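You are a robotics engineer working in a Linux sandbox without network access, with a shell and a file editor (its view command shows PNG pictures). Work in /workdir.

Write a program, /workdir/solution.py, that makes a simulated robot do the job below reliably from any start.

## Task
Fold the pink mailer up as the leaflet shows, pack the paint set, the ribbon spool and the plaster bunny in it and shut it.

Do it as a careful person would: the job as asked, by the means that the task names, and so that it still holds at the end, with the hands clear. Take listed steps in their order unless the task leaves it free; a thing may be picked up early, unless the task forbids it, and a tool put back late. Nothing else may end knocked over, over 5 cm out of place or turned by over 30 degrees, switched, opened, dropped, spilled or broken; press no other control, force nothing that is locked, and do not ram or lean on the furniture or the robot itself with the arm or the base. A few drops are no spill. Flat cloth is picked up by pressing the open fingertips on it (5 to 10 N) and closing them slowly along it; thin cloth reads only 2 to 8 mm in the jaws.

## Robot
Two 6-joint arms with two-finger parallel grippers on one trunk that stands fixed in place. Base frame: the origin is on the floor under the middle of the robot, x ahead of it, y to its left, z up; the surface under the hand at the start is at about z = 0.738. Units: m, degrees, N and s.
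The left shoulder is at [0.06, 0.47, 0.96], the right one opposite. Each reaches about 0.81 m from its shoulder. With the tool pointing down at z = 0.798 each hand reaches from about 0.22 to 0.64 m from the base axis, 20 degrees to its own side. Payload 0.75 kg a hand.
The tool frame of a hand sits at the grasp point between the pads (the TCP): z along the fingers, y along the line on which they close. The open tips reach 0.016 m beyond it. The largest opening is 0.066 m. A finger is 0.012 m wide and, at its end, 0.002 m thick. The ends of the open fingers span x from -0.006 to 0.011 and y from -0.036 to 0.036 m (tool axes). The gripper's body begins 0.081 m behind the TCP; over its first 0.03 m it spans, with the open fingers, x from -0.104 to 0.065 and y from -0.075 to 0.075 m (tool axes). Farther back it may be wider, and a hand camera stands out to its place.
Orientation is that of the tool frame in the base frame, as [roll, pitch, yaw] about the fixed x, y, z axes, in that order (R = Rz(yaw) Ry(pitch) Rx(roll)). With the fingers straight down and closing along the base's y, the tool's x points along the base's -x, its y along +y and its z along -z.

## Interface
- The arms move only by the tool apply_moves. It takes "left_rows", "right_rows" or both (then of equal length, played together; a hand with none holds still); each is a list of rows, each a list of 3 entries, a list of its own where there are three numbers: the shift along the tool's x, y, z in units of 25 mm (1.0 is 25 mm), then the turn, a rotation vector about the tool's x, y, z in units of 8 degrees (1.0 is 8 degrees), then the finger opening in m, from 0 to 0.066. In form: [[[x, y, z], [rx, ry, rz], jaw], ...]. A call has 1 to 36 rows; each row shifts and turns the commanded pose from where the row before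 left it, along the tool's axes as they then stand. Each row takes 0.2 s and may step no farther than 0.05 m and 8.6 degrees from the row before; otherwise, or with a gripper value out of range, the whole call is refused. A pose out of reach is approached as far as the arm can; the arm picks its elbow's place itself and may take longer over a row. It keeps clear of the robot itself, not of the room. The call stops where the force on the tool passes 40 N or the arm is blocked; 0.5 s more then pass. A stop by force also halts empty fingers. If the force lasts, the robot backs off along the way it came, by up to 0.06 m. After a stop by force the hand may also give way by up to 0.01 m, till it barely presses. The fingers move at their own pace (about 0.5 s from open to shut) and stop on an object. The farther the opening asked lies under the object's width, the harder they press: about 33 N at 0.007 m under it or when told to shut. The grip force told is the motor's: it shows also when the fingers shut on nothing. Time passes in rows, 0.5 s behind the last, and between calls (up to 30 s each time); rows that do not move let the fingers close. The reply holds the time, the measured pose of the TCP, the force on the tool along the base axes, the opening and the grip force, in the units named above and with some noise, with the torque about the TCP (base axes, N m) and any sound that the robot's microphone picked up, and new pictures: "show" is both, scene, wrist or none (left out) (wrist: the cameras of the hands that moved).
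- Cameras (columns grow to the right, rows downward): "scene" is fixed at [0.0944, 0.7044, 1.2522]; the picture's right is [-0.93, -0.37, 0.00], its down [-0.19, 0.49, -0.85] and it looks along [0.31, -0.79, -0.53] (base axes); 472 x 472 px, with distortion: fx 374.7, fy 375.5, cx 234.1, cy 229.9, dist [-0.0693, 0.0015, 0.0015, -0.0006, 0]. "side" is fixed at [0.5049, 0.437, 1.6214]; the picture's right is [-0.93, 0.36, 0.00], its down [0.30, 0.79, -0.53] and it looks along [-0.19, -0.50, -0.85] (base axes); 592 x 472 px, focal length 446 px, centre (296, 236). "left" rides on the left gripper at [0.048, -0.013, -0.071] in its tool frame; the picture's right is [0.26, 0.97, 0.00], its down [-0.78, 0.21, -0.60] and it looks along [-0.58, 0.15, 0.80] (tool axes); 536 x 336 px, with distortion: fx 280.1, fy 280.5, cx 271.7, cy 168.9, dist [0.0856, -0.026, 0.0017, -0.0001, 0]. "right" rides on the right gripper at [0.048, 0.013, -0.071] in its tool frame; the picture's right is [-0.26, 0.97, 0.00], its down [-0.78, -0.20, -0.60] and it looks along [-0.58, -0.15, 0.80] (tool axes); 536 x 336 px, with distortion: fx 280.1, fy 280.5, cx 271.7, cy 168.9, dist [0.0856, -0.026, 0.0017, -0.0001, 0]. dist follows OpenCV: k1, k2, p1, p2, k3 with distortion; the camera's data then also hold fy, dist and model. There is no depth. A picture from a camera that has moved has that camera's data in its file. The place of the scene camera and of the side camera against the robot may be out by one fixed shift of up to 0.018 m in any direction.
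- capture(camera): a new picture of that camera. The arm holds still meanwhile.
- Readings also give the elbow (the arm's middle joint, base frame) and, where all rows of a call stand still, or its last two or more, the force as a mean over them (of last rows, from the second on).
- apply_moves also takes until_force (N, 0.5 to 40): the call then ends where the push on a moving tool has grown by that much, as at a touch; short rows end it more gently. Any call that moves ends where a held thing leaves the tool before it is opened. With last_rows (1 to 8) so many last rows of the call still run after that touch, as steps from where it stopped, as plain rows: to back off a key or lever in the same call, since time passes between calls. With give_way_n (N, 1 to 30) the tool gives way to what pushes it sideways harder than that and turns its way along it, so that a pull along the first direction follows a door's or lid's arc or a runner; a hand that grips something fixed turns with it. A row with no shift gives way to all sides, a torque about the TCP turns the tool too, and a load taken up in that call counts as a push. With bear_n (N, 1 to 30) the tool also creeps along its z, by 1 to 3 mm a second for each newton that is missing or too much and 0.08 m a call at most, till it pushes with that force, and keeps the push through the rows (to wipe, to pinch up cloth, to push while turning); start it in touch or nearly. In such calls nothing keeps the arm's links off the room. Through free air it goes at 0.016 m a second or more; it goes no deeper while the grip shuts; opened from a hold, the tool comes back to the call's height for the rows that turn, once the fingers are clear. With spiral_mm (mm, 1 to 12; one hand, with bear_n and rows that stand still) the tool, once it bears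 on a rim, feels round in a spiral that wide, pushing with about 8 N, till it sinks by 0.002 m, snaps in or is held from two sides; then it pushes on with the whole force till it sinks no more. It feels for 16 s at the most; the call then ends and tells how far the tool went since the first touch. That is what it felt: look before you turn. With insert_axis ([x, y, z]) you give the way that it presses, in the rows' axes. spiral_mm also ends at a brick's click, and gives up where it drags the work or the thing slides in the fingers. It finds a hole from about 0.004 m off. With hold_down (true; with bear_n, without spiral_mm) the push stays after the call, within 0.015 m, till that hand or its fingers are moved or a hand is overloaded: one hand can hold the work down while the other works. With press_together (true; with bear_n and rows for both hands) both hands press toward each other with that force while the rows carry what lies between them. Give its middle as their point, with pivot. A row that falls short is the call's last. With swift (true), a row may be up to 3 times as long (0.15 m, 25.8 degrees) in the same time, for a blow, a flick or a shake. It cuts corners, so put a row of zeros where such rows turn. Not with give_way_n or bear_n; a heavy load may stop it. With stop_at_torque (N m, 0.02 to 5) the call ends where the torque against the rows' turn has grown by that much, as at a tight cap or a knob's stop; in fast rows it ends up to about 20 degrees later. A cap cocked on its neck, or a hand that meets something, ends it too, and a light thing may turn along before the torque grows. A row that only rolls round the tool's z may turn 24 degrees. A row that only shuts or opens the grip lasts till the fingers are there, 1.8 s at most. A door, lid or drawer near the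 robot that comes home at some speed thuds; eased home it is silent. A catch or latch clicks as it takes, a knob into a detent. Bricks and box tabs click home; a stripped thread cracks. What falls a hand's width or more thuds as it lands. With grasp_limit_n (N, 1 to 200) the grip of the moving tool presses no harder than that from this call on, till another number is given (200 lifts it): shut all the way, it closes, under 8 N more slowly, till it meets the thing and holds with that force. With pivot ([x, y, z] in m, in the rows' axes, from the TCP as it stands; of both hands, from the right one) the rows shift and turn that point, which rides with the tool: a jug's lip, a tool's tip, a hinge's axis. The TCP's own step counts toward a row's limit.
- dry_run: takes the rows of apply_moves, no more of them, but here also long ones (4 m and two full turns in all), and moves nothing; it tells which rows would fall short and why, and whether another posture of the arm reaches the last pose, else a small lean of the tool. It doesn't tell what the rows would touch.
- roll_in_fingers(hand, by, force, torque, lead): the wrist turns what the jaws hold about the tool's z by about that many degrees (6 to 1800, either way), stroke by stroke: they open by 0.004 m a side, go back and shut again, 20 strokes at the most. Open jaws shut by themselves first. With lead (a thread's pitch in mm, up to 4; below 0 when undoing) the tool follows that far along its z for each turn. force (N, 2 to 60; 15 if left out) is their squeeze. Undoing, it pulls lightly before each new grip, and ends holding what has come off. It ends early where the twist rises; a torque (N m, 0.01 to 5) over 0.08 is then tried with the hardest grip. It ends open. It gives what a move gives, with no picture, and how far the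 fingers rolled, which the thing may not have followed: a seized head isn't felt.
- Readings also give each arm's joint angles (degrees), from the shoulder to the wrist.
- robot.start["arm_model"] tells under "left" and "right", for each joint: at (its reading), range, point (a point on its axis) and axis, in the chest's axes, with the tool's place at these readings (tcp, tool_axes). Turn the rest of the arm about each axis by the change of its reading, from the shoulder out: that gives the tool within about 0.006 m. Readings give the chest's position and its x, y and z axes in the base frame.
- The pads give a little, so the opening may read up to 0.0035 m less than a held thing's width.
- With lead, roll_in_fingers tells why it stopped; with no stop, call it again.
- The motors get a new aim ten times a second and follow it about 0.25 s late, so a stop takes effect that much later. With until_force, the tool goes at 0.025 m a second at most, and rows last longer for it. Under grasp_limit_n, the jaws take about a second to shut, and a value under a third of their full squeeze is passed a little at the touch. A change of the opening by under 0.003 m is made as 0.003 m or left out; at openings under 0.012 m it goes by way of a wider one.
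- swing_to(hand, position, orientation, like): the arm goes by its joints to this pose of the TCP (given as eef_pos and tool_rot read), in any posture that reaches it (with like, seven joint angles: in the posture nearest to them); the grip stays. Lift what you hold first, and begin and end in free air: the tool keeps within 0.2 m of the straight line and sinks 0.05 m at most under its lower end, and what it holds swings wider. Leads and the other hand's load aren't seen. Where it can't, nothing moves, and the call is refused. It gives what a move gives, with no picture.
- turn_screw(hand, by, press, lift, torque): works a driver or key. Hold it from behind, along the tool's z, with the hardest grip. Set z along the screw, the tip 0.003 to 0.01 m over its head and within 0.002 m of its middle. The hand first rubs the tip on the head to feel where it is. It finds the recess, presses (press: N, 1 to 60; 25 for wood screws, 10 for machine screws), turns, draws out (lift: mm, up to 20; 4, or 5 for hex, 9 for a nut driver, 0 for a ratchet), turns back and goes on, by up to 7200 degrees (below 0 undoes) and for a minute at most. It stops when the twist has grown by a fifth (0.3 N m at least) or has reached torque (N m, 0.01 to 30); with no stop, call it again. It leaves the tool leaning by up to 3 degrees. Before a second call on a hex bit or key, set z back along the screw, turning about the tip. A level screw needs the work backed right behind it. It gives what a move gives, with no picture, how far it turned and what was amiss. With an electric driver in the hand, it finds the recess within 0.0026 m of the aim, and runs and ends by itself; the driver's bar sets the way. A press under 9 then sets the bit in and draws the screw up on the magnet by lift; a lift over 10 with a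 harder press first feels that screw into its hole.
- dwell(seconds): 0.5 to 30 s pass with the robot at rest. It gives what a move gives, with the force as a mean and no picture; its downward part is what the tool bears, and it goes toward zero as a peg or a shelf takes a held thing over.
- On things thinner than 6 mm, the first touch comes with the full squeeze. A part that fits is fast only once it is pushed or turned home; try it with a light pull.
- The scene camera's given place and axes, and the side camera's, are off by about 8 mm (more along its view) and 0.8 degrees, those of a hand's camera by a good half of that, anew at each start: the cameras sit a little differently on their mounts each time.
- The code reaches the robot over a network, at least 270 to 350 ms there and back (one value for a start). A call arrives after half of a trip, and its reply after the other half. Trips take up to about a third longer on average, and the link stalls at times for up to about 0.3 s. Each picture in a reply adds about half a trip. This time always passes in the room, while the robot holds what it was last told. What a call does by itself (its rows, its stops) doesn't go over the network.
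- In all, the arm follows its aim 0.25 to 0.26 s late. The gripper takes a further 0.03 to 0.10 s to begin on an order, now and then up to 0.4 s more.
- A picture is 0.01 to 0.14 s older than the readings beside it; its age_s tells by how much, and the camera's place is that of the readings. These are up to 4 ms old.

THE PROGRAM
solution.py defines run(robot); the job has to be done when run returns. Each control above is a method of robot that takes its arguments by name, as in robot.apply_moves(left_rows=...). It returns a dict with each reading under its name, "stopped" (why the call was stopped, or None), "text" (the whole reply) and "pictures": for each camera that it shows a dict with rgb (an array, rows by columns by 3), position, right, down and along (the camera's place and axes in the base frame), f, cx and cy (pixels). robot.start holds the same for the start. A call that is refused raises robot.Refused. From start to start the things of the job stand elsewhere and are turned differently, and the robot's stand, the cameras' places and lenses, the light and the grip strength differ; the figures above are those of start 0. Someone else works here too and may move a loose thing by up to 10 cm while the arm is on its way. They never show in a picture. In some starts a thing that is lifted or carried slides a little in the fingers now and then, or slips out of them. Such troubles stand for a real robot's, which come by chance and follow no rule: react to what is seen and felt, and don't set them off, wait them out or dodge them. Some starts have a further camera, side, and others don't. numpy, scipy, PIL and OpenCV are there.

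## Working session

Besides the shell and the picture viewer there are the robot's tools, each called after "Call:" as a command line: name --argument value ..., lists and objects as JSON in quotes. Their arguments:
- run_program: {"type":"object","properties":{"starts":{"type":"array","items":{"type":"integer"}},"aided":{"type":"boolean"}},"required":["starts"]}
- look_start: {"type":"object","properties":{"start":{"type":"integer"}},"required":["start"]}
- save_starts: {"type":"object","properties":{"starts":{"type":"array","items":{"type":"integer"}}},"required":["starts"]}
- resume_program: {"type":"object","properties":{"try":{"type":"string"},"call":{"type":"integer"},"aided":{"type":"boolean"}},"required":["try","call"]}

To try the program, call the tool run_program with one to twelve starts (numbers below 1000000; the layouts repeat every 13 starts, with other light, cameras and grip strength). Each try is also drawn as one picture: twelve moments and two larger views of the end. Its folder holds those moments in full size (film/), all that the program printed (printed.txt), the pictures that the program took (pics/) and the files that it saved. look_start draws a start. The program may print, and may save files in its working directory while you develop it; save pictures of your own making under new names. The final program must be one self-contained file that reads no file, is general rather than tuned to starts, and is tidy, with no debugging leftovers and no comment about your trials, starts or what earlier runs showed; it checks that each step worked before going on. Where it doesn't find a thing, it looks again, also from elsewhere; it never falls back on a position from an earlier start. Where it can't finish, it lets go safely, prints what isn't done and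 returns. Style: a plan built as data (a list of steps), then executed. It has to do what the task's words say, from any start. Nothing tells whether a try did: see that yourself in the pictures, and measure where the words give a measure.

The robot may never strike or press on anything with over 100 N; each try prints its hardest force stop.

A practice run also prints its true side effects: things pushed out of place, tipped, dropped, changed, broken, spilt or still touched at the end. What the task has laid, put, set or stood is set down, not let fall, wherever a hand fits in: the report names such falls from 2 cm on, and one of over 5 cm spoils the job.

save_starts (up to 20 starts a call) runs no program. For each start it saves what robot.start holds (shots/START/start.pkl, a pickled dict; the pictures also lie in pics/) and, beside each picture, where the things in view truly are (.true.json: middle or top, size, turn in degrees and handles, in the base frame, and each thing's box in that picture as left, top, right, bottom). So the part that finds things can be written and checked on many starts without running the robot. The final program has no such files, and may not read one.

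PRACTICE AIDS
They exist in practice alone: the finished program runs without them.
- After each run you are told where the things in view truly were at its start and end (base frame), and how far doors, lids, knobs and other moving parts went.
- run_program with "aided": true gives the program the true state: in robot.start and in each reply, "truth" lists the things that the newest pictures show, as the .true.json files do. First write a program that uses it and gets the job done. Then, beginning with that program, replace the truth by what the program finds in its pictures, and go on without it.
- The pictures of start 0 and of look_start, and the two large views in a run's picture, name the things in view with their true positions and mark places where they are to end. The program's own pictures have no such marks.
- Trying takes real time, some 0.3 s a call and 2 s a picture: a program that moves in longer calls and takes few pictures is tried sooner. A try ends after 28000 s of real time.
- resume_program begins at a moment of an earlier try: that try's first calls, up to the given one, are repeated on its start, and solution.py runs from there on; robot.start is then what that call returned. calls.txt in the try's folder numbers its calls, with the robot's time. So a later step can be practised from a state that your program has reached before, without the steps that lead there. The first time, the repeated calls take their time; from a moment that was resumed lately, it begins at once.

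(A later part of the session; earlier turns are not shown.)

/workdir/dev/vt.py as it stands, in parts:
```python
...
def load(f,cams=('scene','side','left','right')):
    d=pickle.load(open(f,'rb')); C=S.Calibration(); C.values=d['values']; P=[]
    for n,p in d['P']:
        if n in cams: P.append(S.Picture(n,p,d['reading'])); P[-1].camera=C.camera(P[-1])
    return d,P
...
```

```bash
cd /workdir && cat dev/devkit.py dev/lg.py mk outs; cat src/42_tracking.py; sed -n 1,152p src/10_geometry.py | grep -n "^def \|^class \|^[A-Z_, ]* =" 
```

```text
# ================= dev only
import pickle, os, traceback, sys, time
np.set_printoptions(precision=1,suppress=True,linewidth=220)
FAKE=False; SHOOT=False; VERBOSE=False; STATE=None; UPTO=99; FROM=None; body=None
def ab(n): return ''.join(w[0] for w in n.split()).upper()
class Spy:
    """logs calls"""
    def __init__(s,robot,n=0):
        s.r=robot; s.start=robot.start; s.Refused=robot.Refused; s.n=n; s.log=[]; s.T={}; s.seen={}; s.note(robot.start); s.rig=None; s.pics={}
    def note(s,rep):
        for t in rep.get('truth',[]): k=t['name'].replace('pink mailer ',''); s.T[k]=t; s.seen[k]=s.n
    def __getattr__(s,name):
        f=getattr(s.r,name)
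        def call(**kw):
            rep=f(**kw); s.n+=1; s.note(rep); s.pics.update(rep.get('pictures',{}))
            s.log.append(dict(n=s.n,call=name,where=[f.name for f in traceback.extract_stack()[-9:-1]],rep={k:v for k,v in rep.items() if k!='pictures'},frame=job.frame,arms={h:(a.aim.copy(),a.sense.copy(),a.command.copy()) for h,a in s.rig.arms.items()}))
            for l in rep['text'].split('\n'):
                if l and not l.startswith(('t:','left_','right_','chest','taken','truth','stops so far')) and 'joints allow' not in l: print('   !',s.n,l[:200].replace('; the commanded pose is now the measured one',''))
            return rep
        return call
    def box(s):
        m=s.T['pink mailer']; return level_pose(*(1000*np.array(m['centre'])-[0,0,1.5]),m['yaw']+90)
    def folds(s,age=1e9): return {k:t['now'] for k,t in s.T.items() if 'now' in t and s.n-s.seen[k]<=age}
    def say(s):
        if 'pink mailer' not in s.T: return ''
        m=s.T['pink mailer']
        now={'@':f"{round(1000*m['centre'][0])},{round(1000*m['centre'][1])},{m['yaw']+90:.0f}",'t':str(m['tilt']),**{ab(k):str(round(a)) for k,a in sorted(s.folds().items())}}
        for t in THINGS:
            if t.name in s.T and s.n-s.seen[t.name]<5:
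                k=s.T[t.name]; p=carry(inverse(s.box()),1000*np.array(k['centre']))
                if np.abs(p[:2]).max()<100: now[ab(t.name)]=f"({p[0]:.0f},{p[1]:.0f},{p[2]:.0f};{(k['yaw']-m['yaw'])%180-90:.0f},t{k['tilt']})"
        old=s.__dict__.get('said',{}); s.said=now
        return ' '.join(k+v for k,v in now.items() if old.get(k,'0')!=v)
OFF=None
def save(name,step=None):
    if FAKE: return
    r=job.rig; d={k:v for k,v in job.__dict__.items() if k not in('rig','hands','left','right')}
    for k in ('loose','packed'): d[k]={t.name:w for t,w in d[k].items()}
    pickle.dump(dict(n=spy.n,step=step,values=r.calibration.values,arms={h:{k:v for k,v in a.__dict__.items() if k!='load'} for h,a in r.arms.items()},cams=r.fixed_cameras,T=spy.T,reading={k:v for k,v in r.reading.items() if k!='pictures'},job=d,OFF=OFF,B=job.frame),open(f'state_{name}.pkl','wb'))
def shoot(name,cams=None):
    pickle.dump(dict(P=[(n,spy.pics[n]) for n in cams or (*rig.fixed_cameras,*HANDS)],reading={k:v for k,v in rig.reading.items() if k!='pictures'},values=rig.calibration.values,B=OFF@spy.box() if OFF is not None and spy.T else job.frame,frame=job.frame,true=spy.folds(),folds=dict(job.folds),doubts=dict(job.doubts),T=spy.T,OFF=OFF),open(f'shot_{name}.pkl','wb'))
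_track=track; QS=[]
def track(*a):
    r=_track(*a); QS.append(r[1]); return r
_locate=Job.locate
def locate(s):
    global OFF
    if FAKE: return 0
    old=s.frame,dict(s.folds),dict(s.doubts); k=len(QS); odd=True
    try: moved=_locate(s); odd=len(QS)>k+1
    finally:
        if SHOOT or odd: new=s.frame,s.folds,s.doubts; s.frame,s.folds,s.doubts=old; shoot(spy.n); s.frame,s.folds,s.doubts=new
    t=''
    if spy.T:
        if OFF is None: OFF=s.frame@inverse(spy.box())
        E=inverse(OFF@spy.box())@s.frame
        if np.abs(E[:2,3]).max()>3.5 or abs(yaw_of(E))>1.6: t=f'err{np.r_[E[:2,3],yaw_of(E)]}'
        t+=''.join(f' {ab(n)}{s.folds[n]:.0f}/{a:.0f}' for n,a in spy.folds(4).items() if abs(s.folds[n]-a)>(20 if 'top' in n or 'inner' in n else 7))
    if t or odd or moved>8: print(f'   locate {spy.n} moved {moved:.0f} q',np.round(100*np.array(QS[k:])).astype(int),t)
    return moved
Job.locate=locate
_follow=Hand.follow
def follow(s,*a,**k):
    _follow(s,*a,**k); f=sys._getframe(1)
    if not(VERBOSE is True or VERBOSE and f.f_code.co_name in VERBOSE): return
    A=s.aim[:3,3]; print(spy.n,s.name[0],f.f_code.co_name[:5],*np.round(A).astype(int),'e',*np.round(s.tip[:3,3]-A).astype(int),'g',round(s.gap,1),spy.say())
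Hand.follow=follow
_init=Trouble.__init__
def tinit(s,*a):
    _init(s,*a); print('   TROUBLE',spy.n,'>'.join(f.name for f in traceback.extract_stack()[-7:-1] if f.filename.endswith('solution.py') or 1),str(a[0])[:60],spy.say())
Trouble.__init__=tinit
def do(i):
    QS.clear(); ok=perform(job,PLAN[i]); save(i+1,i+1)
    print(f'{i+1:2d}@{spy.n}',PLAN[i].what[:22],'ok' if ok else 'FAIL',f'q{100*min(QS,default=1):.0f}',f'({job.frame[0,3]:.0f},{job.frame[1,3]:.0f},{yaw_of(job.frame):.0f})' if job.frame is not None else '',' '.join(f'{ab(n)}{job.folds[n]:.0f}' for n in sorted(job.handled)),'|',spy.say()); return ok
def run(robot):
    global rig,spy,job,OFF
    st=pickle.load(open('/workdir/runs/'+STATE,'rb')) if robot.start['t']>1 else None
    if st: robot.start.update({k:v for k,v in st['reading'].items() if k not in robot.start})
    spy=Spy(robot,st['n'] if st else 0); job=Job(spy); rig=spy.rig=job.rig; first=0; t0=time.time()
    if st:
        rig.calibration.values=st['values']; rig.fixed_cameras=st['cams']; OFF=st.get('OFF')
        for h,a in rig.arms.items(): a.__dict__.update(st['arms'][h])
        for k,t in st['T'].items():
            if k not in spy.T and 'truth' in robot.start: spy.T[k]=t; spy.seen[k]=0
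        if 'job' in st:
            job.__dict__.update(st['job']); by={t.name:t for t in THINGS}
            for k in ('loose','packed'): setattr(job,k,{by[n]:w for n,w in st['job'][k].items()})
        else: job.frame=st.get('B',rig.calibration.blank); job.expect({k:t['now'] for k,t in st['T'].items() if abs(t.get('now',0))>3})
        first=FROM if FROM is not None else st['step']
        if FAKE: robot.prepare(job)
    try:
        if body: body(job)
        else:
            for i in range(first,min(UPTO,len(PLAN))):
                if not do(i): break
    except Exception as e: print('CRASH',repr(e)[:200],'|',' > '.join(f'{f.name}:{f.line[:50]}' for f in traceback.extract_tb(e.__traceback__)[-4:]),'|',spy.n,spy.say())
    print(f'real {time.time()-t0:.0f}s'); pickle.dump(spy.log,open('log.pkl','wb')); print('\n'*3000)
"""lg.py run state from to hand: tip in true mailer frame per call"""
import pickle,numpy as np,sys
sys.path.insert(0,'/workdir')
import solution as S
run,state,a,b,h=sys.argv[1:6]
L=pickle.load(open(f'/workdir/runs/{run}/log.pkl','rb')); st=pickle.load(open('/workdir/runs/'+state,'rb'))
C=S.Calibration(); C.values=st['values']; T=dict(st['T']); old={}
for l in L:
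    r=l['rep']
    for t in r.get('truth',[]): T[t['name'].replace('pink mailer ','')]=t
    if int(a)<=l['n']<=int(b) and l['call']!='capture':
        m=T['pink mailer']; B=st['OFF']@S.level_pose(*(1000*np.array(m['centre'])-[0,0,1.5]),m['yaw']+90); B[2,3]=st['B'][2,3]
        tip,aim=(S.mirrored(h,S.inverse(B)@C.true_pose(h,q)) for q in (S.read_joints(r,h),l['arms'][h][0])); g=1000*r[h+'_finger_gap']
        now={''.join(w[0] for w in k.split()).upper():round(t['now']) for k,t in T.items() if 'now' in t}; now['z']=m['centre'][2]
        print(l['n'],'tip',tip[:3,3],'e',(tip-aim)[:3,3],'g',round(g,1),'fingers',S.carry(tip,[(0,g/2,0),(0,-g/2,0)])[:,1:].ravel(),r[h+'_contact_force'],{k:v for k,v in now.items() if old and old.get(k)!=v}); old=now
#!/bin/bash
cd /workdir; cat src/[1-7]* dev/devkit.py dev/exp.py > solution.py; python3 -c "import solution"
#!/bin/bash
# outs [run number] [width]: printed.txt of every start of a run
n=${1:-$(ls /workdir/runs | sort | tail -1 | cut -d_ -f1)}
for d in /workdir/runs/${n}_*; do echo "## $(basename $d)"; grep -v '^$' $d/printed.txt | cut -c1-${2:-200}; done


# ---------------------------------------------------------------- following the mailer as it is folded

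def search(score, start, spread, rounds=12, size=36):
    """The values near the start that score best, found by a shrinking cloud of guesses."""
    chance, best = np.random.default_rng(0), np.asarray(start, float)
    middle, cloud, top = best, np.diag(np.square(spread)), score(best)
    for _ in range(rounds):
        guesses = chance.multivariate_normal(middle, cloud, size)
        scores = np.array([score(guess) for guess in guesses])
        order = np.argsort(-scores)[:size // 5]
        if scores[order[0]] > top:
            best, top = guesses[order[0]], scores[order[0]]
        kept = np.vstack([guesses[order], best])
        cloud = 0.4 * cloud + 0.6 * (kept - middle).T @ (kept - middle) / len(kept)
        middle = kept.mean(0)
    return best


def silhouette(picture, parts):
    """The mask that convex parts, each given by its corners, cover in a picture."""
    mask = np.zeros(picture.size[::-1], np.uint8)
    pixels = np.round(16 * picture.project(np.vstack(parts))).astype(np.int32)
    for corners in np.split(pixels, np.cumsum([len(part) for part in parts])[:-1]):
        cv2.fillConvexPoly(mask, cv2.convexHull(corners), 1, shift=4)
    return mask


def support(picture, evidence, parts):
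    """The evidence that the parts cover in a picture, in square millimetres."""
    mask = silhouette(picture, parts)
    scale = np.linalg.norm(parts[0].mean(0) - picture.camera[:3, 3]) / picture.focal[0]
    return cv2.mean(evidence, mask)[0] * cv2.countNonZero(mask) * scale ** 2


CREASES = [name for name in PANELS if PANELS[name].parent]


def rim_points(spacing=4.0):
    """Points along the edges of all panels: the panel's number, the point and the edge's direction."""
    rows = []
    for number, panel in enumerate(PANELS.values()):
        for a, b in zip(panel.corners, np.roll(panel.corners, -1, 0)):
            count = int(np.linalg.norm(b - a) / spacing)
            rows += [(number, a + (b - a) * (i + 0.5) / count, unit(b - a)) for i in range(count)]
    return [np.array(column) for column in zip(*rows)]


RIM_PANEL, RIM_POINTS, RIM_DIRECTIONS = rim_points()


class Shape:
    """The mailer at some place on the table, with some fold angles."""

    def __init__(self, values, table):
        self.frame = level_pose(*values[:2], table, values[2])
        self.folds = dict(zip(CREASES, values[3:]))
        self.frames = np.array([self.frame @ frame for frame in panel_frames(self.folds).values()])

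    def parts(self):
        return [carry(frame, panel.corners) for frame, panel in zip(self.frames, PANELS.values())]

    def place(self, panels, points):
        return np.einsum("nij,nj->ni", self.frames[panels, :3, :3], points) + self.frames[panels, :3, 3]


class RimMatch:
    """The points of a shape's rim that make its outline in a picture, and where the picture shows them."""

    def __init__(self, picture, shape):
        self.picture = picture
        sight = picture.camera[:3, 3] - shape.place(RIM_PANEL, RIM_POINTS)
        facing = np.sign((sight * shape.frames[RIM_PANEL, :3, 2]).sum(1, keepdims=True))
        points = RIM_POINTS + facing * CARD / 2 * Z
        pixels = picture.project(shape.place(RIM_PANEL, points))
        along = unit(picture.project(shape.place(RIM_PANEL, points + 0.1 * RIM_DIRECTIONS)) - pixels)
        normals = facing * along[:, ::-1] * (-1, 1)
        mask = silhouette(picture, shape.parts())
        clear = (picture.shows(pixels) & (sample(picture.hidden, pixels) < 0.1) & (sample(mask, pixels - 4 * normals) > 0.9)
                 & (sample(mask, pixels + 2.2 * normals) + sample(mask, pixels + 5 * normals) < 0.3))
        offset, step = edge_offsets(picture.pinkness, pixels, normals)
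        good = (clear & (step > 0.1 * sample(picture.light, pixels - 4 * normals))
                & (sample(picture.pink, pixels - 4 * normals) - sample(picture.pink, pixels + 4 * normals) > 0.8))
        self.panels, self.points, self.normals = RIM_PANEL[good], points[good], normals[good]
        self.pixels, self.expected = (pixels + normals * offset[:, None])[good], clear.sum()
        self.slack = np.hypot(0.4, picture.focal[0] / np.linalg.norm(sight[good], axis=1))

    def misfit(self, shape):
        pixels = self.picture.project(shape.place(self.panels, self.points))
        return ((pixels - self.pixels) * self.normals).sum(1) / self.slack


def track(pictures, frame, folds, reach, doubts):
    """The shape that fits the pictures best, and the share of its outline that they confirm.

    It is sought about that far from the frame, with each fold as far from its angle as its doubt says.
    """
    table = frame[2, 3]
    prior = np.r_[frame[:2, 3], yaw_of(frame), [folds.get(name, 0) for name in CREASES]]
    spread = np.r_[reach, reach, reach / 2.5, [doubts[name] for name in CREASES]]
    evidences = [((2.0 * picture.pink - 1) * ~picture.dark).astype(np.float32) for picture in pictures]
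    loose = np.flatnonzero(np.r_[1, 1, 1, spread[3:] > 5])

    def filled(some):
        values = prior.copy()
        values[loose] = some
        return values

    def score(some):
        parts = Shape(filled(some), table).parts()
        return (sum(support(*pair, parts) for pair in zip(pictures, evidences))
                - 60 * np.square((filled(some) - prior) / spread).sum())

    def misfit(values):
        shape = Shape(values, table)
        return np.concatenate([match.misfit(shape) for match in matches])

    values = filled(search(score, prior[loose], spread[loose], 6 + 2 * len(loose)))
    for width in (3, 2, 1, 1):
        matches = [RimMatch(picture, Shape(values, table)) for picture in pictures]
        values = fit(lambda x: misfit(x) / width, values, spread / 3, prior, 6)
    confirmed = (np.abs(misfit(values)) < 2).sum() / max(60, sum(match.expected for match in matches))
    return Shape(values, table), confirmed
19:HANDS = ("left", "right")
20:SIDE = {"left": 1, "right": -1}
21:OTHER = {"left": "right", "right": "left"}
22:X, Y, Z = np.eye(3)
25:class Trouble(Exception):
31:def unit(v):
36:def turn(vector):
41:def turn_vector(matrix):
45:def pose(place=(0, 0, 0), axes=None):
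53:def inverse(frame):
57:def carry(frame, points):
61:def turn_about(point, vector):
66:def level_pose(x, y, z, yaw):
70:def yaw_of(frame):
74:def shifted(frame, by):
78:def distance(a, b):
84:def between(a, b, count):
91:def sin(angle):
95:def cos(angle):
101:SHOULDER = {hand: np.array([60.0, 470.0 * side, 960.0]) for hand, side in SIDE.items()}
102:UPPER_ARM, FOREARM, ELBOW_CRANK = 305.9, 300.0, 11.25
103:TIP_FROM_TCP = pose((2.8, 0, 16))
104:TIP_FROM_WRIST = np.array([2.8, 0, 215.7])
105:JOINT_RANGE = np.array([[-172, 172], [-100, 69], [16, 175], [-172, 172], [5, 124], [-173, 173]])
108:def forward(hand, joints):
119:def backward(hand, tip):
138:def leeway(joints):
143:def read_pose(reply, hand):
148:def read_joints(reply, hand):
```

```bash
cd /workdir && ./mk; ls runs | tail -30; ./outs 061 220 | tail -70
```

```text
041_start9
042_start9
043_start9
044_start9
045_start9
046_start9
047_start9
048_start9
049_start9
050_start9
051_start9
052_start9
053_start0
053_start11
053_start3
053_start6
054_start0
054_start11
054_start3
054_start6
055_start9
056_start9
057_start9
058_start9
059_start9
060_start2
060_start7
060_start9
061_start6
061_start9
## 061_start6
 1@41 find the flat mailer ok q94 (304,117,26)  | @300,119,26
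 2@54 find the things ok q94 (304,117,26)  | 
 3@126 lift the back wall ok q88 (318,104,24) BW49 LBE-6 | @314,105,24 BW49 LBE-5
 4@160 stand the back wall up ok q89 (318,104,24) BW78 LBE-7 L-54 RBE-19 | @315,106,24 BW78 LBE-6 L-54 RBE-18
 5@264 stand the front wall u ok q90 (402,37,-9) FW88 LFE-10 RFE-13 | @399,39,-9 BW71 FW87 LFE-11 LLW1 L-51 RBE-15 RFE-14
 6@301 fold the left back ear ok q93 (366,38,1) LBE87 | @363,40,1 BW78 FW85 LBE87 LFE-10 L-52
 7@334 fold the left front ea ok q96 (367,41,1) LFE86 | @364,42,1 BW76 LFE86 RFE-13
 8@367 fold the right back ea ok q95 (367,38,-0) RBE85 | @364,39,0 BW78 FW87 L-53 RBE84
 9@401 fold the right front e ok q95 (369,37,-0) RFE88 | @366,38,0 BW77 FW88 L-54 RFE85
10@444 raise the right wall ok q95 (383,36,-1) RIW37 ROW32 RWT7 | @380,37,-1 BW73 LBE86 RIW30 ROW32 RWT14
   locate 469 moved 1 q [97]  RWT60/29
   ! 481 stopped in row 2 (right hand): the held thing left the tool
   ! 494 stopped in row 2 (right hand): the held thing left the tool
   ! 512 stopped in row 8 (left hand): the force on the tool passed its limit at 40 N (the readings are from after the stop)
   TROUBLE 512 roll_side_wall>lock_tabs>follow>follow>move>send stopped in row 8 (left hand): the force on the tool passed i @369,43,-1 t14 BW82 RBE90 RFE90 RIW121 ROW90 RWT59
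Trying to roll the right wall in and lock it: stopped in row 8 (left hand): the force on the tool passed its limit at 40 N (the readings are from after the stop); the commanded pose is now the measured one.
   ! 514 stopped in row 5 (left hand): the force on the tool passed its limit at 40 N (the readings are from after the stop)
   TROUBLE 514 do>perform>recover>break_off>move>send stopped in row 5 (left hand): the force on the tool passed i @342,61,1 t15 L-55 RIW120
   TROUBLE 514 do>perform>recover>break_off>move>vet an arm cannot follow its path 
   locate 525 moved 53 q [84]  RWT93/32 RIW158/73 ROW105/52
   locate 531 moved 0 q [84]  RIW160/73
   locate 538 moved 1 q [87]  RIW161/73 ROW108/52
   locate 543 moved 1 q [88]  RWT96/31 RIW162/72 ROW107/50
   locate 555 moved 9 q [95]  RWT61/20 RBE83/91
   ! 594 stopped in row 7 (left hand): the force on the tool passed its limit at 40 N (the readings are from after the stop)
   TROUBLE 594 roll_side_wall>lock_tabs>park>travel>move>send stopped in row 7 (left hand): the force on the tool passed i @331,113,-14 FW86 LFE85 L-56 RIW119 RWT61
Trying to roll the right wall in and lock it: stopped in row 7 (left hand): the force on the tool passed its limit at 40 N (the readings are from after the stop); the commanded pose is now the measured one.
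   TROUBLE 596 do>perform>recover>break_off>move>vet an arm cannot follow its path @286,133,-6 t18 L-55
   ! 598 stopped in row 8 (left hand): the force on the tool passed its limit at 40 N (the readings are from after the stop) (hand on the other arm)
   TROUBLE 598 recover>stand_back>park>travel>move>send stopped in row 8 (left hand): the force on the tool passed i @234,170,-1 t27 BW77 L-54 RBE86 RIW75 ROW71 RWT35
Trying to roll the right wall in and lock it: stopped in row 8 (left hand): the force on the tool passed its limit at 40 N (the readings are from after the stop) (hand on the other arm); the commanded pose is now the mea
   TROUBLE 600 do>perform>recover>break_off>move>vet an arm cannot follow its path @222,166,-15 t34 RBE84 RIW87 RWT24
   TROUBLE 608 do>perform>recover>stand_back>locate>locate the mailer does not look as it should @270,217,-10 t42 LIW1 LLW0 LOW1 LWT1 L-48 RFE85 RIW72 ROW66 RWT34
Trying to roll the right wall in and lock it: the mailer does not look as it should.
11@608 roll the right wall in FAIL q3 (391,42,0) RIW120 ROW90 RWT61 | 
real 1904s
## 061_start9
 1@41 find the flat mailer ok q99 (334,-21,12)  | @335,-19,13
 2@54 find the things ok q99 (334,-21,12)  | 
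 3@119 lift the back wall ok q93 (322,102,24) BW49 LBE-6 | @322,104,24 BW49 LBE-5 RFE1
 4@154 stand the back wall up ok q91 (323,102,23) BW80 LBE-10 L-53 RBE-25 | @323,105,24 BW80 LBE-10 LLW1 L-54 RBE-24 RLW1 TF-1
 5@245 stand the front wall u ok q91 (402,37,-8) FW87 LFE-10 RFE-13 | @403,39,-8 BW78 FW87 LFE-10 LLW0 L-52 RFE-13
 6@282 fold the left back ear ok q87 (364,36,1) LBE88 | @365,38,1 BW80 LBE87 L-53
 7@315 fold the left front ea ok q94 (365,36,1) LFE88 | @366,39,1 BW79 LFE87
 8@348 fold the right back ea ok q95 (366,34,0) RBE87 | @367,36,1 BW80 L-54 RBE87
 9@382 fold the right front e ok q95 (365,32,1) RFE86 | @366,34,1 BW78 RFE87
10@425 raise the right wall ok q94 (385,36,-1) RIW40 ROW30 RWT9 | @386,38,0 BW75 L-55 RBE86 RIW39 ROW30 RWT11
   locate 450 moved 1 q [90]  RWT55/32
   ! 491 stopped in row 6 (left hand): the force on the tool passed its limit at 40 N (the readings are from after the stop)
   TROUBLE 491 roll_side_wall>lock_tabs>park>travel>move>send stopped in row 6 (left hand): the force on the tool passed i @344,107,-17 t17 BW83 LFE86 RBE90 RFE90 RIW119 ROW90 RWT61
Trying to roll the right wall in and lock it: stopped in row 6 (left hand): the force on the tool passed its limit at 40 N (the readings are from after the stop); the commanded pose is now the measured one.
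   TROUBLE 493 do>perform>recover>break_off>move>vet an arm cannot follow its path @293,121,-4 t18 RIW118 RWT62
   locate 501 moved 245 q [ 1 76]  ROW73/48 RIW119/73 RWT56/33
   ! 503 left hand out of reach, approached as far as the arm can: row 8 (row 8: the arm would meet the robot's body; short by 0.007 m and 5.0 degrees)
   TROUBLE 503 hold_front_wall>approach>travel>travel>move>send an arm fell short of its aim @295,265,23 t0 BW71 LBE86 LOW3 L-56 RBE86 RFE87 RIW73 ROW48 RWT33
Trying to roll the right wall in and lock it: an arm fell short of its aim.
   ! 514 left hand out of reach, approached as far as the arm can: row 6 (row 6: the arm would meet the robot's body; short by 0.008 m and 5.0 degrees)
   TROUBLE 514 hold_front_wall>approach>travel>travel>move>send an arm fell short of its aim 
Trying to roll the right wall in and lock it: an arm fell short of its aim.
   ! 525 left hand out of reach, approached as far as the arm can: row 6 (row 6: the arm would meet the robot's body; short by 0.008 m and 5.0 degrees)
   TROUBLE 525 hold_front_wall>approach>travel>travel>move>send an arm fell short of its aim 
Trying to roll the right wall in and lock it: an arm fell short of its aim.
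11@525 roll the right wall in FAIL q1 (296,263,23) RIW83 ROW49 RWT23 | 
real 1576s
```

```bash
cd /workdir && ./outs 052 200 | tail -50; ./outs 050 200 | tail -40
```

```text
220 r grip 34 88 38 e 2 0 10 g 12.2 RIW110 RWT62
221 l lock_ -34 -89 77 e 2 1 -1 g 3.5 RIW102 RWT72
222 r lock_ 34 88 38 e 2 1 11 g 9.9 t1 RIW107 RWT70
223 r grip 34 88 38 e 2 0 11 g 13.8 BW83
224 r grip 34 88 38 e 2 0 11 g 13.8 
225 l lock_ -34 -89 77 e 3 1 -1 g 2.9 
226 r lock_ 34 88 38 e 3 2 10 g 8.6 @391,38,1 RIW110
   ! 227 heard: click, click
227 r grip 34 88 38 e 3 1 10 g 14.4 t2 RIW99 RWT81
228 r grip 34 88 38 e 3 1 10 g 35.5 t1 BW84 FW88 RIW94 RWT86
229 l lock_ -61 -85 108 e -2 1 -6 g 7.0 @380,40,6 t0 BW88 L-58 RIW91 RWT88
230 r lock_ 34 88 93 e 0 3 -4 g 35.5 
  locate off [9.1 6. ]
== state right at call 231
233 r hold_ -61 42 45 e -1 1 0 g 29.4 
234 r grip -61 42 45 e 0 0 0 g 1.9 @380,39,6
235 r hold_ -61 42 45 e 0 0 0 g 1.9 
238 l raise 0 212 8 e -2 -1 0 g 65.6 @391,-34,0 t1
241 r raise -50 40 70 e 1 2 -2 g 1.9 @394,-34,0 t9 FW89 LIW5 LOW-5 LWT-1
242 l raise 0 207 7 e 2 0 2 g 55.0 @393,-35,-1 LIW4 LOW-4 LWT0
243 r raise -62 40 45 e 3 4 0 g 1.9 @392,-37,0 t2 FW90 LIW1 LOW1
244 l sweep 0 165 42 e 3 4 1 g 13.8 @392,-38,-1 t0 FW88 LIW55 LWT23
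245 l grip 0 165 42 e 0 2 1 g 1.9 @391,-37,-1 LIW62 LOW3 LWT24
246 l raise 0 152 44 e 1 1 -1 g 1.9 LIW84 LOW5 LWT23
247 l raise 0 112 108 e 0 3 -4 g 1.9 LIW30 LOW65 LWT8
248 l raise 0 156 85 e -2 -1 -1 g 1.9 @390,-36,0 LIW39 LOW38
249 l let_g -2 155 84 e -1 0 0 g 1.9 @389,-36,0
250 l grip -2 155 84 e -1 0 0 g 29.8 LOW31
251 l let_g -2 160 133 e 0 1 -2 g 29.8 
== state rleft at call 251
253 l roll_ 30 97 70 e 2 3 0 g 43.8 LBE89 LFE89 LIW55 LOW85 LWT13
254 l roll_ 30 90 38 e 1 -3 5 g 15.4 @389,-35,0 LBE90 LFE90 LIW132 LOW90 LWT31
255 l grip 30 90 38 e -1 0 5 g 11.8 @387,-34,0 LIW129 LWT42
256 r let_g -64 42 46 e 0 0 0 g 1.9 @387,-35,0 LIW127 LWT47
257 r grip -64 42 46 e 0 0 2 g 30.1 @388,-34,0 LIW124 LWT52
258 r let_g -65 71 87 e 0 -2 4 g 30.1 @388,-35,0 t1 LIW122 LWT57
  locate off [3.2 0. ]
261 r lock_ -34 -89 82 e -2 0 -3 g 6.1 @388,-34,0 t0 LIW121 LWT59
264 r lock_ -34 -89 77 e 2 0 0 g 4.5 @390,-33,0 LIW120
265 l grip 33 91 38 e 2 1 4 g 12.5 LIW107 LWT67
266 r lock_ -34 -89 77 e 2 -1 -1 g 2.9 LIW108 LWT69
267 l lock_ 33 91 38 e 3 3 4 g 8.3 LIW107 LWT73
   ! 268 heard: click, click
268 l grip 33 91 38 e 2 3 3 g 14.4 @390,-32,-1 t2 BW89 FW89 LIW90 LWT90
269 l grip 33 91 38 e 3 2 4 g 36.5 
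270 r lock_ -62 -86 107 e 0 0 -3 g 6.1 @389,-31,-1 t0 LWT89
271 l lock_ 33 91 93 e 1 4 -5 g 36.5 
  locate off [4.1 1. ]
== state left at call 272
== state walls at call 273
## 050_start9
218 r body -33 -88 75 e 1 -1 0 g 0.0 @392,-26,1 BW82 FW88 LBE90 LFE90 LIW120 LLW-12 LOW90 LWT60 L-61 RBE87 RFE86 RLW-13 TF-1
     [-0.4, 2.9, 8.7] 8.0 25.0
219 l grip 21 90 38 e 5 1 5 g 11.2 LIW115
220 r body -33 -88 75 e 1 -1 0 g 0.0 
     [0.4, 1.5, 8.3] 10.9 2.7
221 r body -33 -88 75 e 1 -1 0 g 0.0 @391,-26,1 LIW114 LWT62
     [-1.8, -1.8, 14.0] 10.9 1.9
222 r body -33 -88 75 e 1 -1 -1 g 0.0 LIW110 LWT66
     [-0.6, 2.0, 16.3] 10.6 1.1
223 r body -33 -88 75 e 1 -1 -1 g 0.0 BW83 LIW108 LWT70
     [-2.2, -3.9, 22.9] 10.6 1.2
224 r body -33 -88 75 e 2 -1 -1 g 0.0 
     [-0.1, 5.4, 26.6] 10.6 1.4
225 r body -33 -88 75 e 2 -1 -1 g 0.0 
     [-2.5, -5.9, 31.1] 10.6 1.6
226 r body -33 -88 75 e 2 -1 -1 g 0.0 
227 l grip 21 90 38 e 5 2 5 g 8.6 FW87 LIW109 LWT71
  wait 3 
   ! 229 heard: click, click
229 l grip 21 90 38 e 2 -2 4 g 30.4 FW88 LIW99 LWT80
230 r body -33 -88 90 e -1 2 -1 g 0.0 @377,-28,1 t11 BW88
  wait 1 t10
== state one at call 231
```

```bash
cd /workdir && python3 dev/lg.py 061_start9 061_start9/state_10.pkl 436 492 right | cut -c1-210; echo;  python3 dev/lg.py 061_start9 061_start9/state_10.pkl 451 466 left | cut -c1-150
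```

```text
439 tip [-12.  314.5 233.6] e [-1.6  0.4  0.2] g 64.0 fingers [314.  233.6 315.  233.6] [7.4, 4.9, 1.2] {}
440 tip [ 30.1 198.7  59.9] e [ 0.2 -0.1 -0.1] g 46.1 fingers [215.   43.6 182.4  76.2] [-5.7, -3.8, 3.9] {'z': 0.743}
441 tip [ 31.6 100.7  69.6] e [ 2.1  3.9 -0.4] g 45.8 fingers [117.1  53.6  84.4  85.7] [-6.9, -6.7, 3.2] {'ROW': 85, 'RBE': 88, 'RFE': 89, 'RIW': 49, 'RWT': 15}
442 tip [31.6 81.3 48.6] e [ 2.1 -8.  10.6] g 25.6 fingers [94.1 48.3 68.5 48.9] [8.1, 11.9, 3.8] {'ROW': 90, 'RBE': 89, 'RFE': 90, 'RIW': 116, 'RWT': 27, 'z': 0.742}
443 tip [31.6 80.6 48.6] e [ 2.1 -7.7 10.6] g 25.3 fingers [93.3 48.3 68.  48.9] [6.5, 11.8, 4.8] {'FW': 89, 'RWT': 28}
444 tip [31.4 81.2 48.4] e [ 1.9 -7.2 10.4] g 25.0 fingers [93.7 48.1 68.7 48.7] [6.2, 9.6, 5.8] {'BW': 76, 'RWT': 29, 'z': 0.743}
445 tip [31.5 81.8 48.6] e [ 2.  -6.5 10.6] g 23.7 fingers [93.7 48.3 70.  48.9] [7.4, 10.5, 5.6] {'RIW': 117, 'RWT': 30, 'z': 0.742}
446 tip [31.5 82.1 48.5] e [ 2.  -6.3 10.5] g 23.0 fingers [93.6 48.2 70.6 48.7] [6.0, 8.8, 6.6] {'RWT': 31}
451 tip [31.7 85.2 48.4] e [ 2.2 -3.1 10.4] g 17.0 fingers [93.7 48.2 76.7 48.6] [2.9, 3.3, 7.9] {'BW': 79, 'RBE': 90, 'RIW': 122, 'RWT': 36}
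452 tip [31.6 85.9 48.2] e [ 2.1 -2.4 10.2] g 14.1 fingers [93.  48.1 78.9 48.4] [-3.9, -2.9, 3.6] {'RIW': 124, 'RWT': 39, 'z': 0.743}
453 tip [31.8 86.3 48.2] e [ 2.3 -2.  10.2] g 13.1 fingers [92.9 48.1 79.8 48.3] [-3.9, -1.6, 4.3] {'BW': 80, 'RWT': 42, 'z': 0.742}
454 tip [32.1 86.9 48.1] e [ 2.6 -1.5 10.1] g 11.8 fingers [92.8 48.  81.  48.2] [-2.9, -3.1, 4.8] {'FW': 88, 'RWT': 45, 'z': 0.743}
455 tip [32.3 87.  48.1] e [ 2.8 -1.4 10.1] g 10.9 fingers [92.4 48.  81.5 48.2] [-3.9, -2.4, 4.3] {'RWT': 48, 'z': 0.742}
456 tip [32.6 88.7 48.1] e [ 3.1 -0.6 10.1] g 10.2 fingers [93.8 48.1 83.6 48.2] [-1.8, -3.1, 4.6] {'BW': 81, 'RIW': 123, 'RWT': 50, 'z': 0.743}
457 tip [32.8 89.3 47.9] e [3.3 0.9 9.9] g 9.6 fingers [94.1 47.9 84.5 48. ] [-6.5, -9.0, -1.3] {'LFE': 86, 'RWT': 52, 'z': 0.745}
458 tip [32.7 89.  48.2] e [ 3.2  0.7 10.2] g 10.6 fingers [94.3 48.2 83.7 48.3] [-6.4, -8.4, -0.3] {'BW': 82, 'RIW': 118, 'RWT': 57, 'z': 0.744}
459 tip [32.9 89.5 48.2] e [ 3.4  1.2 10.2] g 8.0 fingers [93.5 48.2 85.5 48.3] [3.2, 3.2, 0.9] {'RIW': 120, 'RWT': 60}
460 tip [32.7 88.1 47.7] e [ 3.2 -0.2  9.7] g 14.4 fingers [95.3 47.7 80.9 47.8] [-3.5, -3.9, 0.0] {'RIW': 106, 'RWT': 65}
461 tip [32.7 88.  47.7] e [ 3.2 -0.3  9.7] g 12.2 fingers [94.1 47.7 81.9 47.8] [4.9, 5.7, 0.2] {'RWT': 67, 'z': 0.743}
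462 tip [33.  88.2 47.6] e [ 3.5 -0.1  9.6] g 12.2 fingers [94.3 47.6 82.1 47.7] [5.5, 5.0, 0.5] {'BW': 83, 'RIW': 101, 'RWT': 72}
463 tip [33.1 88.6 47.6] e [3.6 0.3 9.6] g 10.6 fingers [93.9 47.6 83.4 47.7] [-2.5, -4.1, -0.6] {'RIW': 104, 'RWT': 71}
464 tip [33.9 87.4 47.6] e [4.4 0.1 9.6] g 14.4 fingers [94.6 47.5 80.2 47.7] [5.3, 6.2, 0.1] {'z': 0.744}
465 tip [32.4 88.5 47.7] e [4.4 0.7 9.7] g 11.8 fingers [94.4 47.6 82.6 47.8] [1.8, 2.1, 1.4] {'z': 0.743}
466 tip [32.4 88.5 47.7] e [4.4 0.7 9.7] g 11.8 fingers [94.4 47.6 82.6 47.8] [2.1, 2.5, 0.6] {}
467 tip [32.6 88.8 47.6] e [4.6 1.  9.6] g 9.9 fingers [93.8 47.5 83.9 47.7] [2.1, 2.3, -0.2] {'RIW': 107, 'RWT': 70}
468 tip [32.2 88.5 47.6] e [4.2 0.6 9.6] g 13.8 fingers [95.4 47.5 81.6 47.7] [1.4, 2.5, -0.7] {'RIW': 106}
469 tip [32.6 88.8 47.2] e [4.6 0.9 9.2] g 11.2 fingers [94.4 47.1 83.2 47.3] [7.0, 7.0, 0.2] {'RIW': 107}
470 tip [32.6 88.7 47.2] e [4.6 0.8 9.2] g 11.2 fingers [94.3 47.1 83.1 47.3] [6.8, 7.6, -0.9] {}
471 tip [32.6 89.6 47.1] e [4.6 1.8 9.1] g 8.6 fingers [93.9 47.1 85.3 47.2] [2.3, 2.3, -0.4] {'FW': 87, 'RIW': 110}
472 tip [33.  89.4 47.1] e [5.  1.6 9.1] g 13.4 fingers [96.1 47.  82.7 47.2] [3.6, 2.8, 0.3] {'RIW': 109}
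473 tip [33.  89.4 47.1] e [5.  1.6 9.1] g 13.4 fingers [96.1 47.  82.7 47.2] [2.6, 2.0, 0.5] {'z': 0.742}
474 tip [33.  89.4 47.1] e [5.  1.6 9.1] g 13.4 fingers [96.1 47.  82.7 47.2] [1.7, 2.2, 0.4] {}
475 tip [33.  89.4 47.1] e [5.  1.6 9.1] g 9.0 fingers [93.9 47.  84.9 47.1] [-0.2, -1.0, -0.6] {'RIW': 110, 'RWT': 69, 'z': 0.743}
476 tip [32.6 89.2 47.1] e [4.6 1.3 9.1] g 13.8 fingers [96.1 47.  82.3 47.2] [-1.5, -0.7, -0.1] {'RIW': 109, 'RWT': 70}
477 tip [32.6 89.2 47.1] e [4.6 1.3 9.1] g 13.8 fingers [96.1 47.  82.3 47.2] [-0.9, 0.3, -0.1] {'z': 0.742}
478 tip [32.6 89.2 47.1] e [4.6 1.3 9.1] g 13.8 fingers [96.1 47.  82.3 47.2] [-0.3, -0.5, -1.3] {}
479 tip [32.6 89.3 47.1] e [4.6 1.5 9.1] g 9.0 fingers [93.8 47.1 84.8 47.1] [2.2, 3.3, 0.3] {'RIW': 110, 'RWT': 69}
480 tip [32.5 89.2 47.1] e [4.5 1.3 9.1] g 13.8 fingers [96.1 47.  82.3 47.2] [2.3, 3.3, 0.7] {'RIW': 109, 'RWT': 70}
481 tip [32.5 89.2 47.1] e [4.5 1.3 9.1] g 13.8 fingers [96.1 47.  82.3 47.2] [3.4, 2.6, 0.0] {}
482 tip [32.5 89.2 47.1] e [4.5 1.3 9.1] g 13.8 fingers [96.1 47.  82.3 47.2] [3.1, 2.7, -1.0] {}
483 tip [32.5 89.2 47.1] e [4.5 1.4 9.1] g 9.0 fingers [93.7 47.1 84.7 47.1] [1.9, 2.5, 0.2] {'RIW': 110, 'RWT': 69}
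484 tip [32.3 89.1 47.1] e [4.3 1.3 9.1] g 13.8 fingers [96.  47.  82.2 47.2] [2.7, 3.3, 0.6] {'RIW': 109, 'RWT': 70}
485 tip [32.3 89.1 47.1] e [4.3 1.3 9.1] g 13.8 fingers [96.  47.  82.2 47.2] [2.8, 2.3, -0.5] {}
486 tip [32.3 89.1 47.1] e [4.3 1.3 9.1] g 13.8 fingers [96.  47.  82.2 47.2] [2.4, 3.1, 0.1] {}
487 tip [32.5 89.1 47.1] e [4.5 1.3 9.1] g 9.0 fingers [93.6 47.1 84.6 47.1] [1.9, 1.6, 0.8] {'RIW': 110, 'RWT': 69}
488 tip [31.7 89.1 47. ] e [3.8 1.2 9. ] g 13.8 fingers [96.  47.  82.2 47.1] [-3.3, -3.6, -0.7] {'RIW': 109, 'RWT': 70}
489 tip [31.7 89.1 47. ] e [3.8 1.2 9. ] g 9.0 fingers [93.6 47.  84.6 47.1] [-1.0, 0.0, 0.1] {'RIW': 110, 'RWT': 69}
490 tip [39.9 88.9 51. ] e [-14.  -15.4  13. ] g 8.3 fingers [93.  50.9 84.7 51.1] [-5.1, 3.4, 6.3] {'RIW': 118, 'RWT': 62, 'z': 0.753}
491 tip [47.1 90.8 74.6] e [-66.9 -40.9  36.6] g 13.8 fingers [97.2 73.9 84.5 75.3] [0.5, 2.1, 0.8] {'RIW': 119, 'RWT': 61, 'z': 0.787}
492 tip [41.9 90.8 78.4] e [-59.5 -51.8  40.4] g 10.9 fingers [96.1 77.7 85.5 79. ] [-1.8, -0.5, 3.4] {'RIW': 118, 'RWT': 62, 'z': 0.782}

451 tip [-57.3 -32.9 104.5] e [-17.4  56.   15.2] g 5.8 fingers [-32.9 106.6 -32.9 102.3] [-2.9, 8.8, 0.9] {}
452 tip [-41.7 -87.7  87.7] e [-1.7  1.2 -1.6] g 5.8 fingers [-87.7  89.9 -87.7  85.5] [-2.5, 11.4, 2.9] {'RIW': 124, 'RWT': 39, 'z': 0.743}
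453 tip [-35.1 -86.2  80.4] e [-1.2  2.7 -1.9] g 5.8 fingers [-86.1  82.5 -86.2  78.2] [-1.8, 11.3, 3.9] {'BW': 80, 'RWT': 42, 'z': 0.742}
454 tip [-33.5 -87.4  81.1] e [ 0.5  1.5 -1.2] g 5.8 fingers [-87.3  83.2 -87.4  78.9] [-2.4, 9.2, 3.5] {'FW': 88, 'RWT': 45, 'z': 0.743}
455 tip [-34.  -88.5  81.3] e [-0.   0.3 -0.9] g 5.8 fingers [-88.5  83.5 -88.5  79.2] [-3.5, 10.0, 3.2] {'RWT': 48, 'z': 0.742}
456 tip [-33.3 -91.1  78.3] e [ 0.7 -1.3  1. ] g 4.2 fingers [-91.1  79.9 -91.1  76.7] [-1.6, -1.2, 13.5] {'BW': 81, 'RIW': 123, 'RWT': 50, 'z': 0.743
457 tip [-33.1 -91.4  78. ] e [ 0.9 -2.6  0.8] g 4.2 fingers [-91.4  79.6 -91.4  76.4] [-0.7, -0.1, 12.1] {'LFE': 86, 'RWT': 52, 'z': 0.745}
458 tip [-33.5 -91.   77.2] e [ 0.4 -2.2 -0.1] g 2.6 fingers [-91.   78.2 -91.   76.2] [-3.2, 9.5, 20.7] {'BW': 82, 'RIW': 118, 'RWT': 57, 'z': 0.744}
459 tip [-33.4 -90.6  76.9] e [ 0.6 -1.8 -0.4] g 2.6 fingers [-90.6  77.9 -90.6  75.9] [-3.6, 8.9, 21.5] {'RIW': 120, 'RWT': 60}
460 tip [-33.3 -90.2  76.8] e [ 0.7 -1.4 -0.5] g 2.6 fingers [-90.2  77.8 -90.2  75.8] [-1.7, 9.1, 22.1] {'RIW': 106, 'RWT': 65}
461 tip [-33.2 -90.2  76.6] e [ 0.8 -1.4 -0.7] g 2.6 fingers [-90.2  77.6 -90.2  75.6] [-2.4, 8.4, 20.1] {'RWT': 67, 'z': 0.743}
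462 tip [-33.1 -90.4  75.8] e [ 0.9 -1.6 -1.5] g 2.6 fingers [-90.4  76.8 -90.4  74.8] [-1.1, 0.3, 23.0] {'BW': 83, 'RIW': 101, 'RWT': 72}
463 tip [-33.1 -90.5  75.8] e [ 0.9 -1.7 -1.5] g 2.2 fingers [-90.5  76.6 -90.5  75. ] [-0.6, 1.2, 24.5] {'RIW': 104, 'RWT': 71}
464 tip [-33.  -90.   75.9] e [ 1.  -2.1 -1.4] g 2.2 fingers [-90.   76.7 -90.   75.1] [0.8, -1.7, 22.6] {'z': 0.744}
465 tip [-34.4 -89.4  75.9] e [ 1.1 -2.2 -1.4] g 2.6 fingers [-89.4  76.9 -89.4  74.9] [-0.3, -1.6, 22.6] {'z': 0.743}
466 tip [-34.4 -89.4  75.8] e [ 1.1 -2.2 -1.5] g 2.2 fingers [-89.4  76.6 -89.4  75. ] [-1.6, 2.4, 23.8] {}
```

```bash
cd /workdir && ls runs/061_start9 runs/061_start9/pics | tail -60 | tr '\n' ' '; python3 - <<'E'
import pickle
st=pickle.load(open('/workdir/runs/061_start9/state_10.pkl','rb'))
for k,t in st['T'].items(): print(k,{a:b for a,b in t.items() if a not in('name','box')})
E
```

```text
431_left.json 431_left.png 432_right.json 432_right.png 455_scene.json 455_scene.png 456_side.json 456_side.png 457_left.json 457_left.png 458_right.json 458_right.png 461_scene.json 461_scene.png 462_side.json 462_side.png 463_left.json 463_left.png 464_right.json 464_right.png 468_scene.json 468_scene.png 469_side.json 469_side.png 470_left.json 470_left.png 471_right.json 471_right.png 480_scene.json 480_scene.png 481_side.json 481_side.png 482_left.json 482_left.png 483_right.json 483_right.png 533_scene.json 533_scene.png 534_side.json 534_side.png 535_left.json 535_left.png 536_right.json 536_right.png 544_scene.json 544_scene.png 545_side.json 545_side.png 546_left.json 546_left.png 547_right.json 547_right.png 555_scene.json 555_scene.png 556_side.json 556_side.png 557_left.json 557_left.png 558_right.json 558_right.png pink mailer {'centre': [0.386, 0.038, 0.742], 'size':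 [0.186, 0.118, 0.003], 'yaw': -90.0, 'tilt': 0, 'foot_top_z': [0.741, 0.744]}
paint set {'centre': [0.558, -0.388, 0.757], 'size': [0.08, 0.03, 0.022], 'yaw': -171.0, 'tilt': 0, 'foot_top_z': [0.746, 0.768]}
inside {'top': [0.39, 0.038, 0.744], 'size': [0.142, 0.091], 'yaw': -90.0}
ribbon spool {'centre': [0.55, -0.318, 0.756], 'size': [0.048, 0.048, 0.02], 'yaw': -174.0, 'tilt': 0, 'foot_top_z': [0.746, 0.766]}
plaster bunny {'centre': [0.566, -0.468, 0.776], 'size': [0.058, 0.037, 0.059], 'yaw': -84.0, 'tilt': 0, 'foot_top_z': [0.746, 0.805]}
back wall {'centre': [0.454, 0.038, 0.776], 'moves': 'turns', 'axis': [0.0, -1.0, 0.0], 'pivot': [0.445, 0.038, 0.742], 'now': 74.7, 'shut_open': [90.0, 0.0]}
left outer wall {'centre': [0.387, 0.166, 0.743], 'moves': 'turns', 'axis': [1.0, 0.0, 0.0], 'pivot': [0.387, 0.132, 0.742], 'now': 0.5, 'shut_open': [90.0, 0.0]}
left back ear {'centre': [0.429, 0.129, 0.781], 'handles': [[0.408, 0.131, 0.783]], 'moves': 'turns', 'axis': [0.26, 0.0, 0.96], 'pivot': [0.455, 0.128, 0.777], 'now': 87.2, 'shut_open': [90.0, 0.0]}
front wall {'centre': [0.325, 0.039, 0.777], 'moves': 'turns', 'axis': [0.0, 1.0, 0.0], 'pivot': [0.327, 0.039, 0.742], 'now': 87.0, 'shut_open': [90.0, 0.0]}
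left wall top {'centre': [0.387, 0.204, 0.743], 'moves': 'turns', 'axis': [1.0, 0.0, 0.0], 'pivot': [0.387, 0.201, 0.743], 'now': -0.0, 'shut_open': [90.0, 0.0]}
left front ear {'centre': [0.352, 0.13, 0.777], 'handles': [[0.373, 0.131, 0.774]], 'moves': 'turns', 'axis': [0.05, 0.0, -1.0], 'pivot': [0.326, 0.129, 0.778], 'now': 86.6, 'shut_open': [90.0, 0.0]}
right outer wall {'centre': [0.386, -0.085, 0.76], 'moves': 'turns', 'axis': [-1.0, 0.0, 0.0], 'pivot': [0.386, -0.055, 0.742], 'now': 30.2, 'shut_open': [90.0, 0.0]}
right back ear {'centre': [0.428, -0.053, 0.781], 'handles': [[0.407, -0.054, 0.783]], 'moves': 'turns', 'axis': [-0.26, 0.0, -0.96], 'pivot': [0.454, -0.052, 0.777], 'now': 86.5, 'shut_open': [90.0, 0.0]}
lid {'centre': [0.517, 0.038, 0.828], 'moves': 'turns', 'axis': [0.0, -1.0, 0.0], 'pivot': [0.463, 0.038, 0.809], 'now': -55.2, 'shut_open': [90.0, 0.0]}
left inner wall {'centre': [0.387, 0.242, 0.743], 'handles': [[0.387, 0.268, 0.744]], 'moves': 'turns', 'axis': [1.0, 0.0, 0.0], 'pivot': [0.387, 0.208, 0.743], 'now': -0.0, 'shut_open': [90.0, 0.0]}
right front ear {'centre': [0.351, -0.053, 0.777], 'handles': [[0.372, -0.054, 0.774]], 'moves': 'turns', 'axis': [-0.05, 0.0, 1.0], 'pivot': [0.325, -0.051, 0.778], 'now': 86.8, 'shut_open': [90.0, 0.0]}
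right inner wall {'centre': [0.385, -0.126, 0.815], 'handles': [[0.385, -0.131, 0.841]], 'moves': 'turns', 'axis': [-1.0, 0.0, 0.0], 'pivot': [0.385, -0.12, 0.782], 'now': 38.7, 'shut_open': [90.0, 0.0]}
right wall top {'centre': [0.385, -0.117, 0.779], 'moves': 'turns', 'axis': [-1.0, 0.0, 0.0], 'pivot': [0.385, -0.114, 0.777], 'now': 10.6, 'shut_open': [90.0, 0.0]}
left lid wing {'centre': [0.518, 0.146, 0.828], 'handles': [[0.529, 0.172, 0.832]], 'moves': 'turns', 'axis': [0.94, 0.0, 0.33], 'pivot': [0.516, 0.12, 0.828], 'now': -0.2, 'shut_open': [90.0, 0.0]}
packing tray {'centre': [0.558, -0.393, 0.747], 'size': [0.12, 0.26, 0.012], 'yaw': -174.0, 'tilt': 0, 'foot_top_z': [0.741, 0.753]}
tuck flap {'centre': [0.604, 0.012, 0.874], 'handles': [[0.625, 0.009, 0.884]], 'moves': 'turns', 'axis': [-0.13, -0.99, 0.0], 'pivot': [0.576, 0.016, 0.861], 'now': -1.2, 'shut_open': [90.0, 0.0]}
right lid wing {'centre': [0.517, -0.07, 0.829], 'handles': [[0.528, -0.096, 0.833]], 'moves': 'turns', 'axis': [-0.94, 0.0, -0.33], 'pivot': [0.516, -0.044, 0.828], 'now': 1.1, 'shut_open': [90.0, 0.0]}
```

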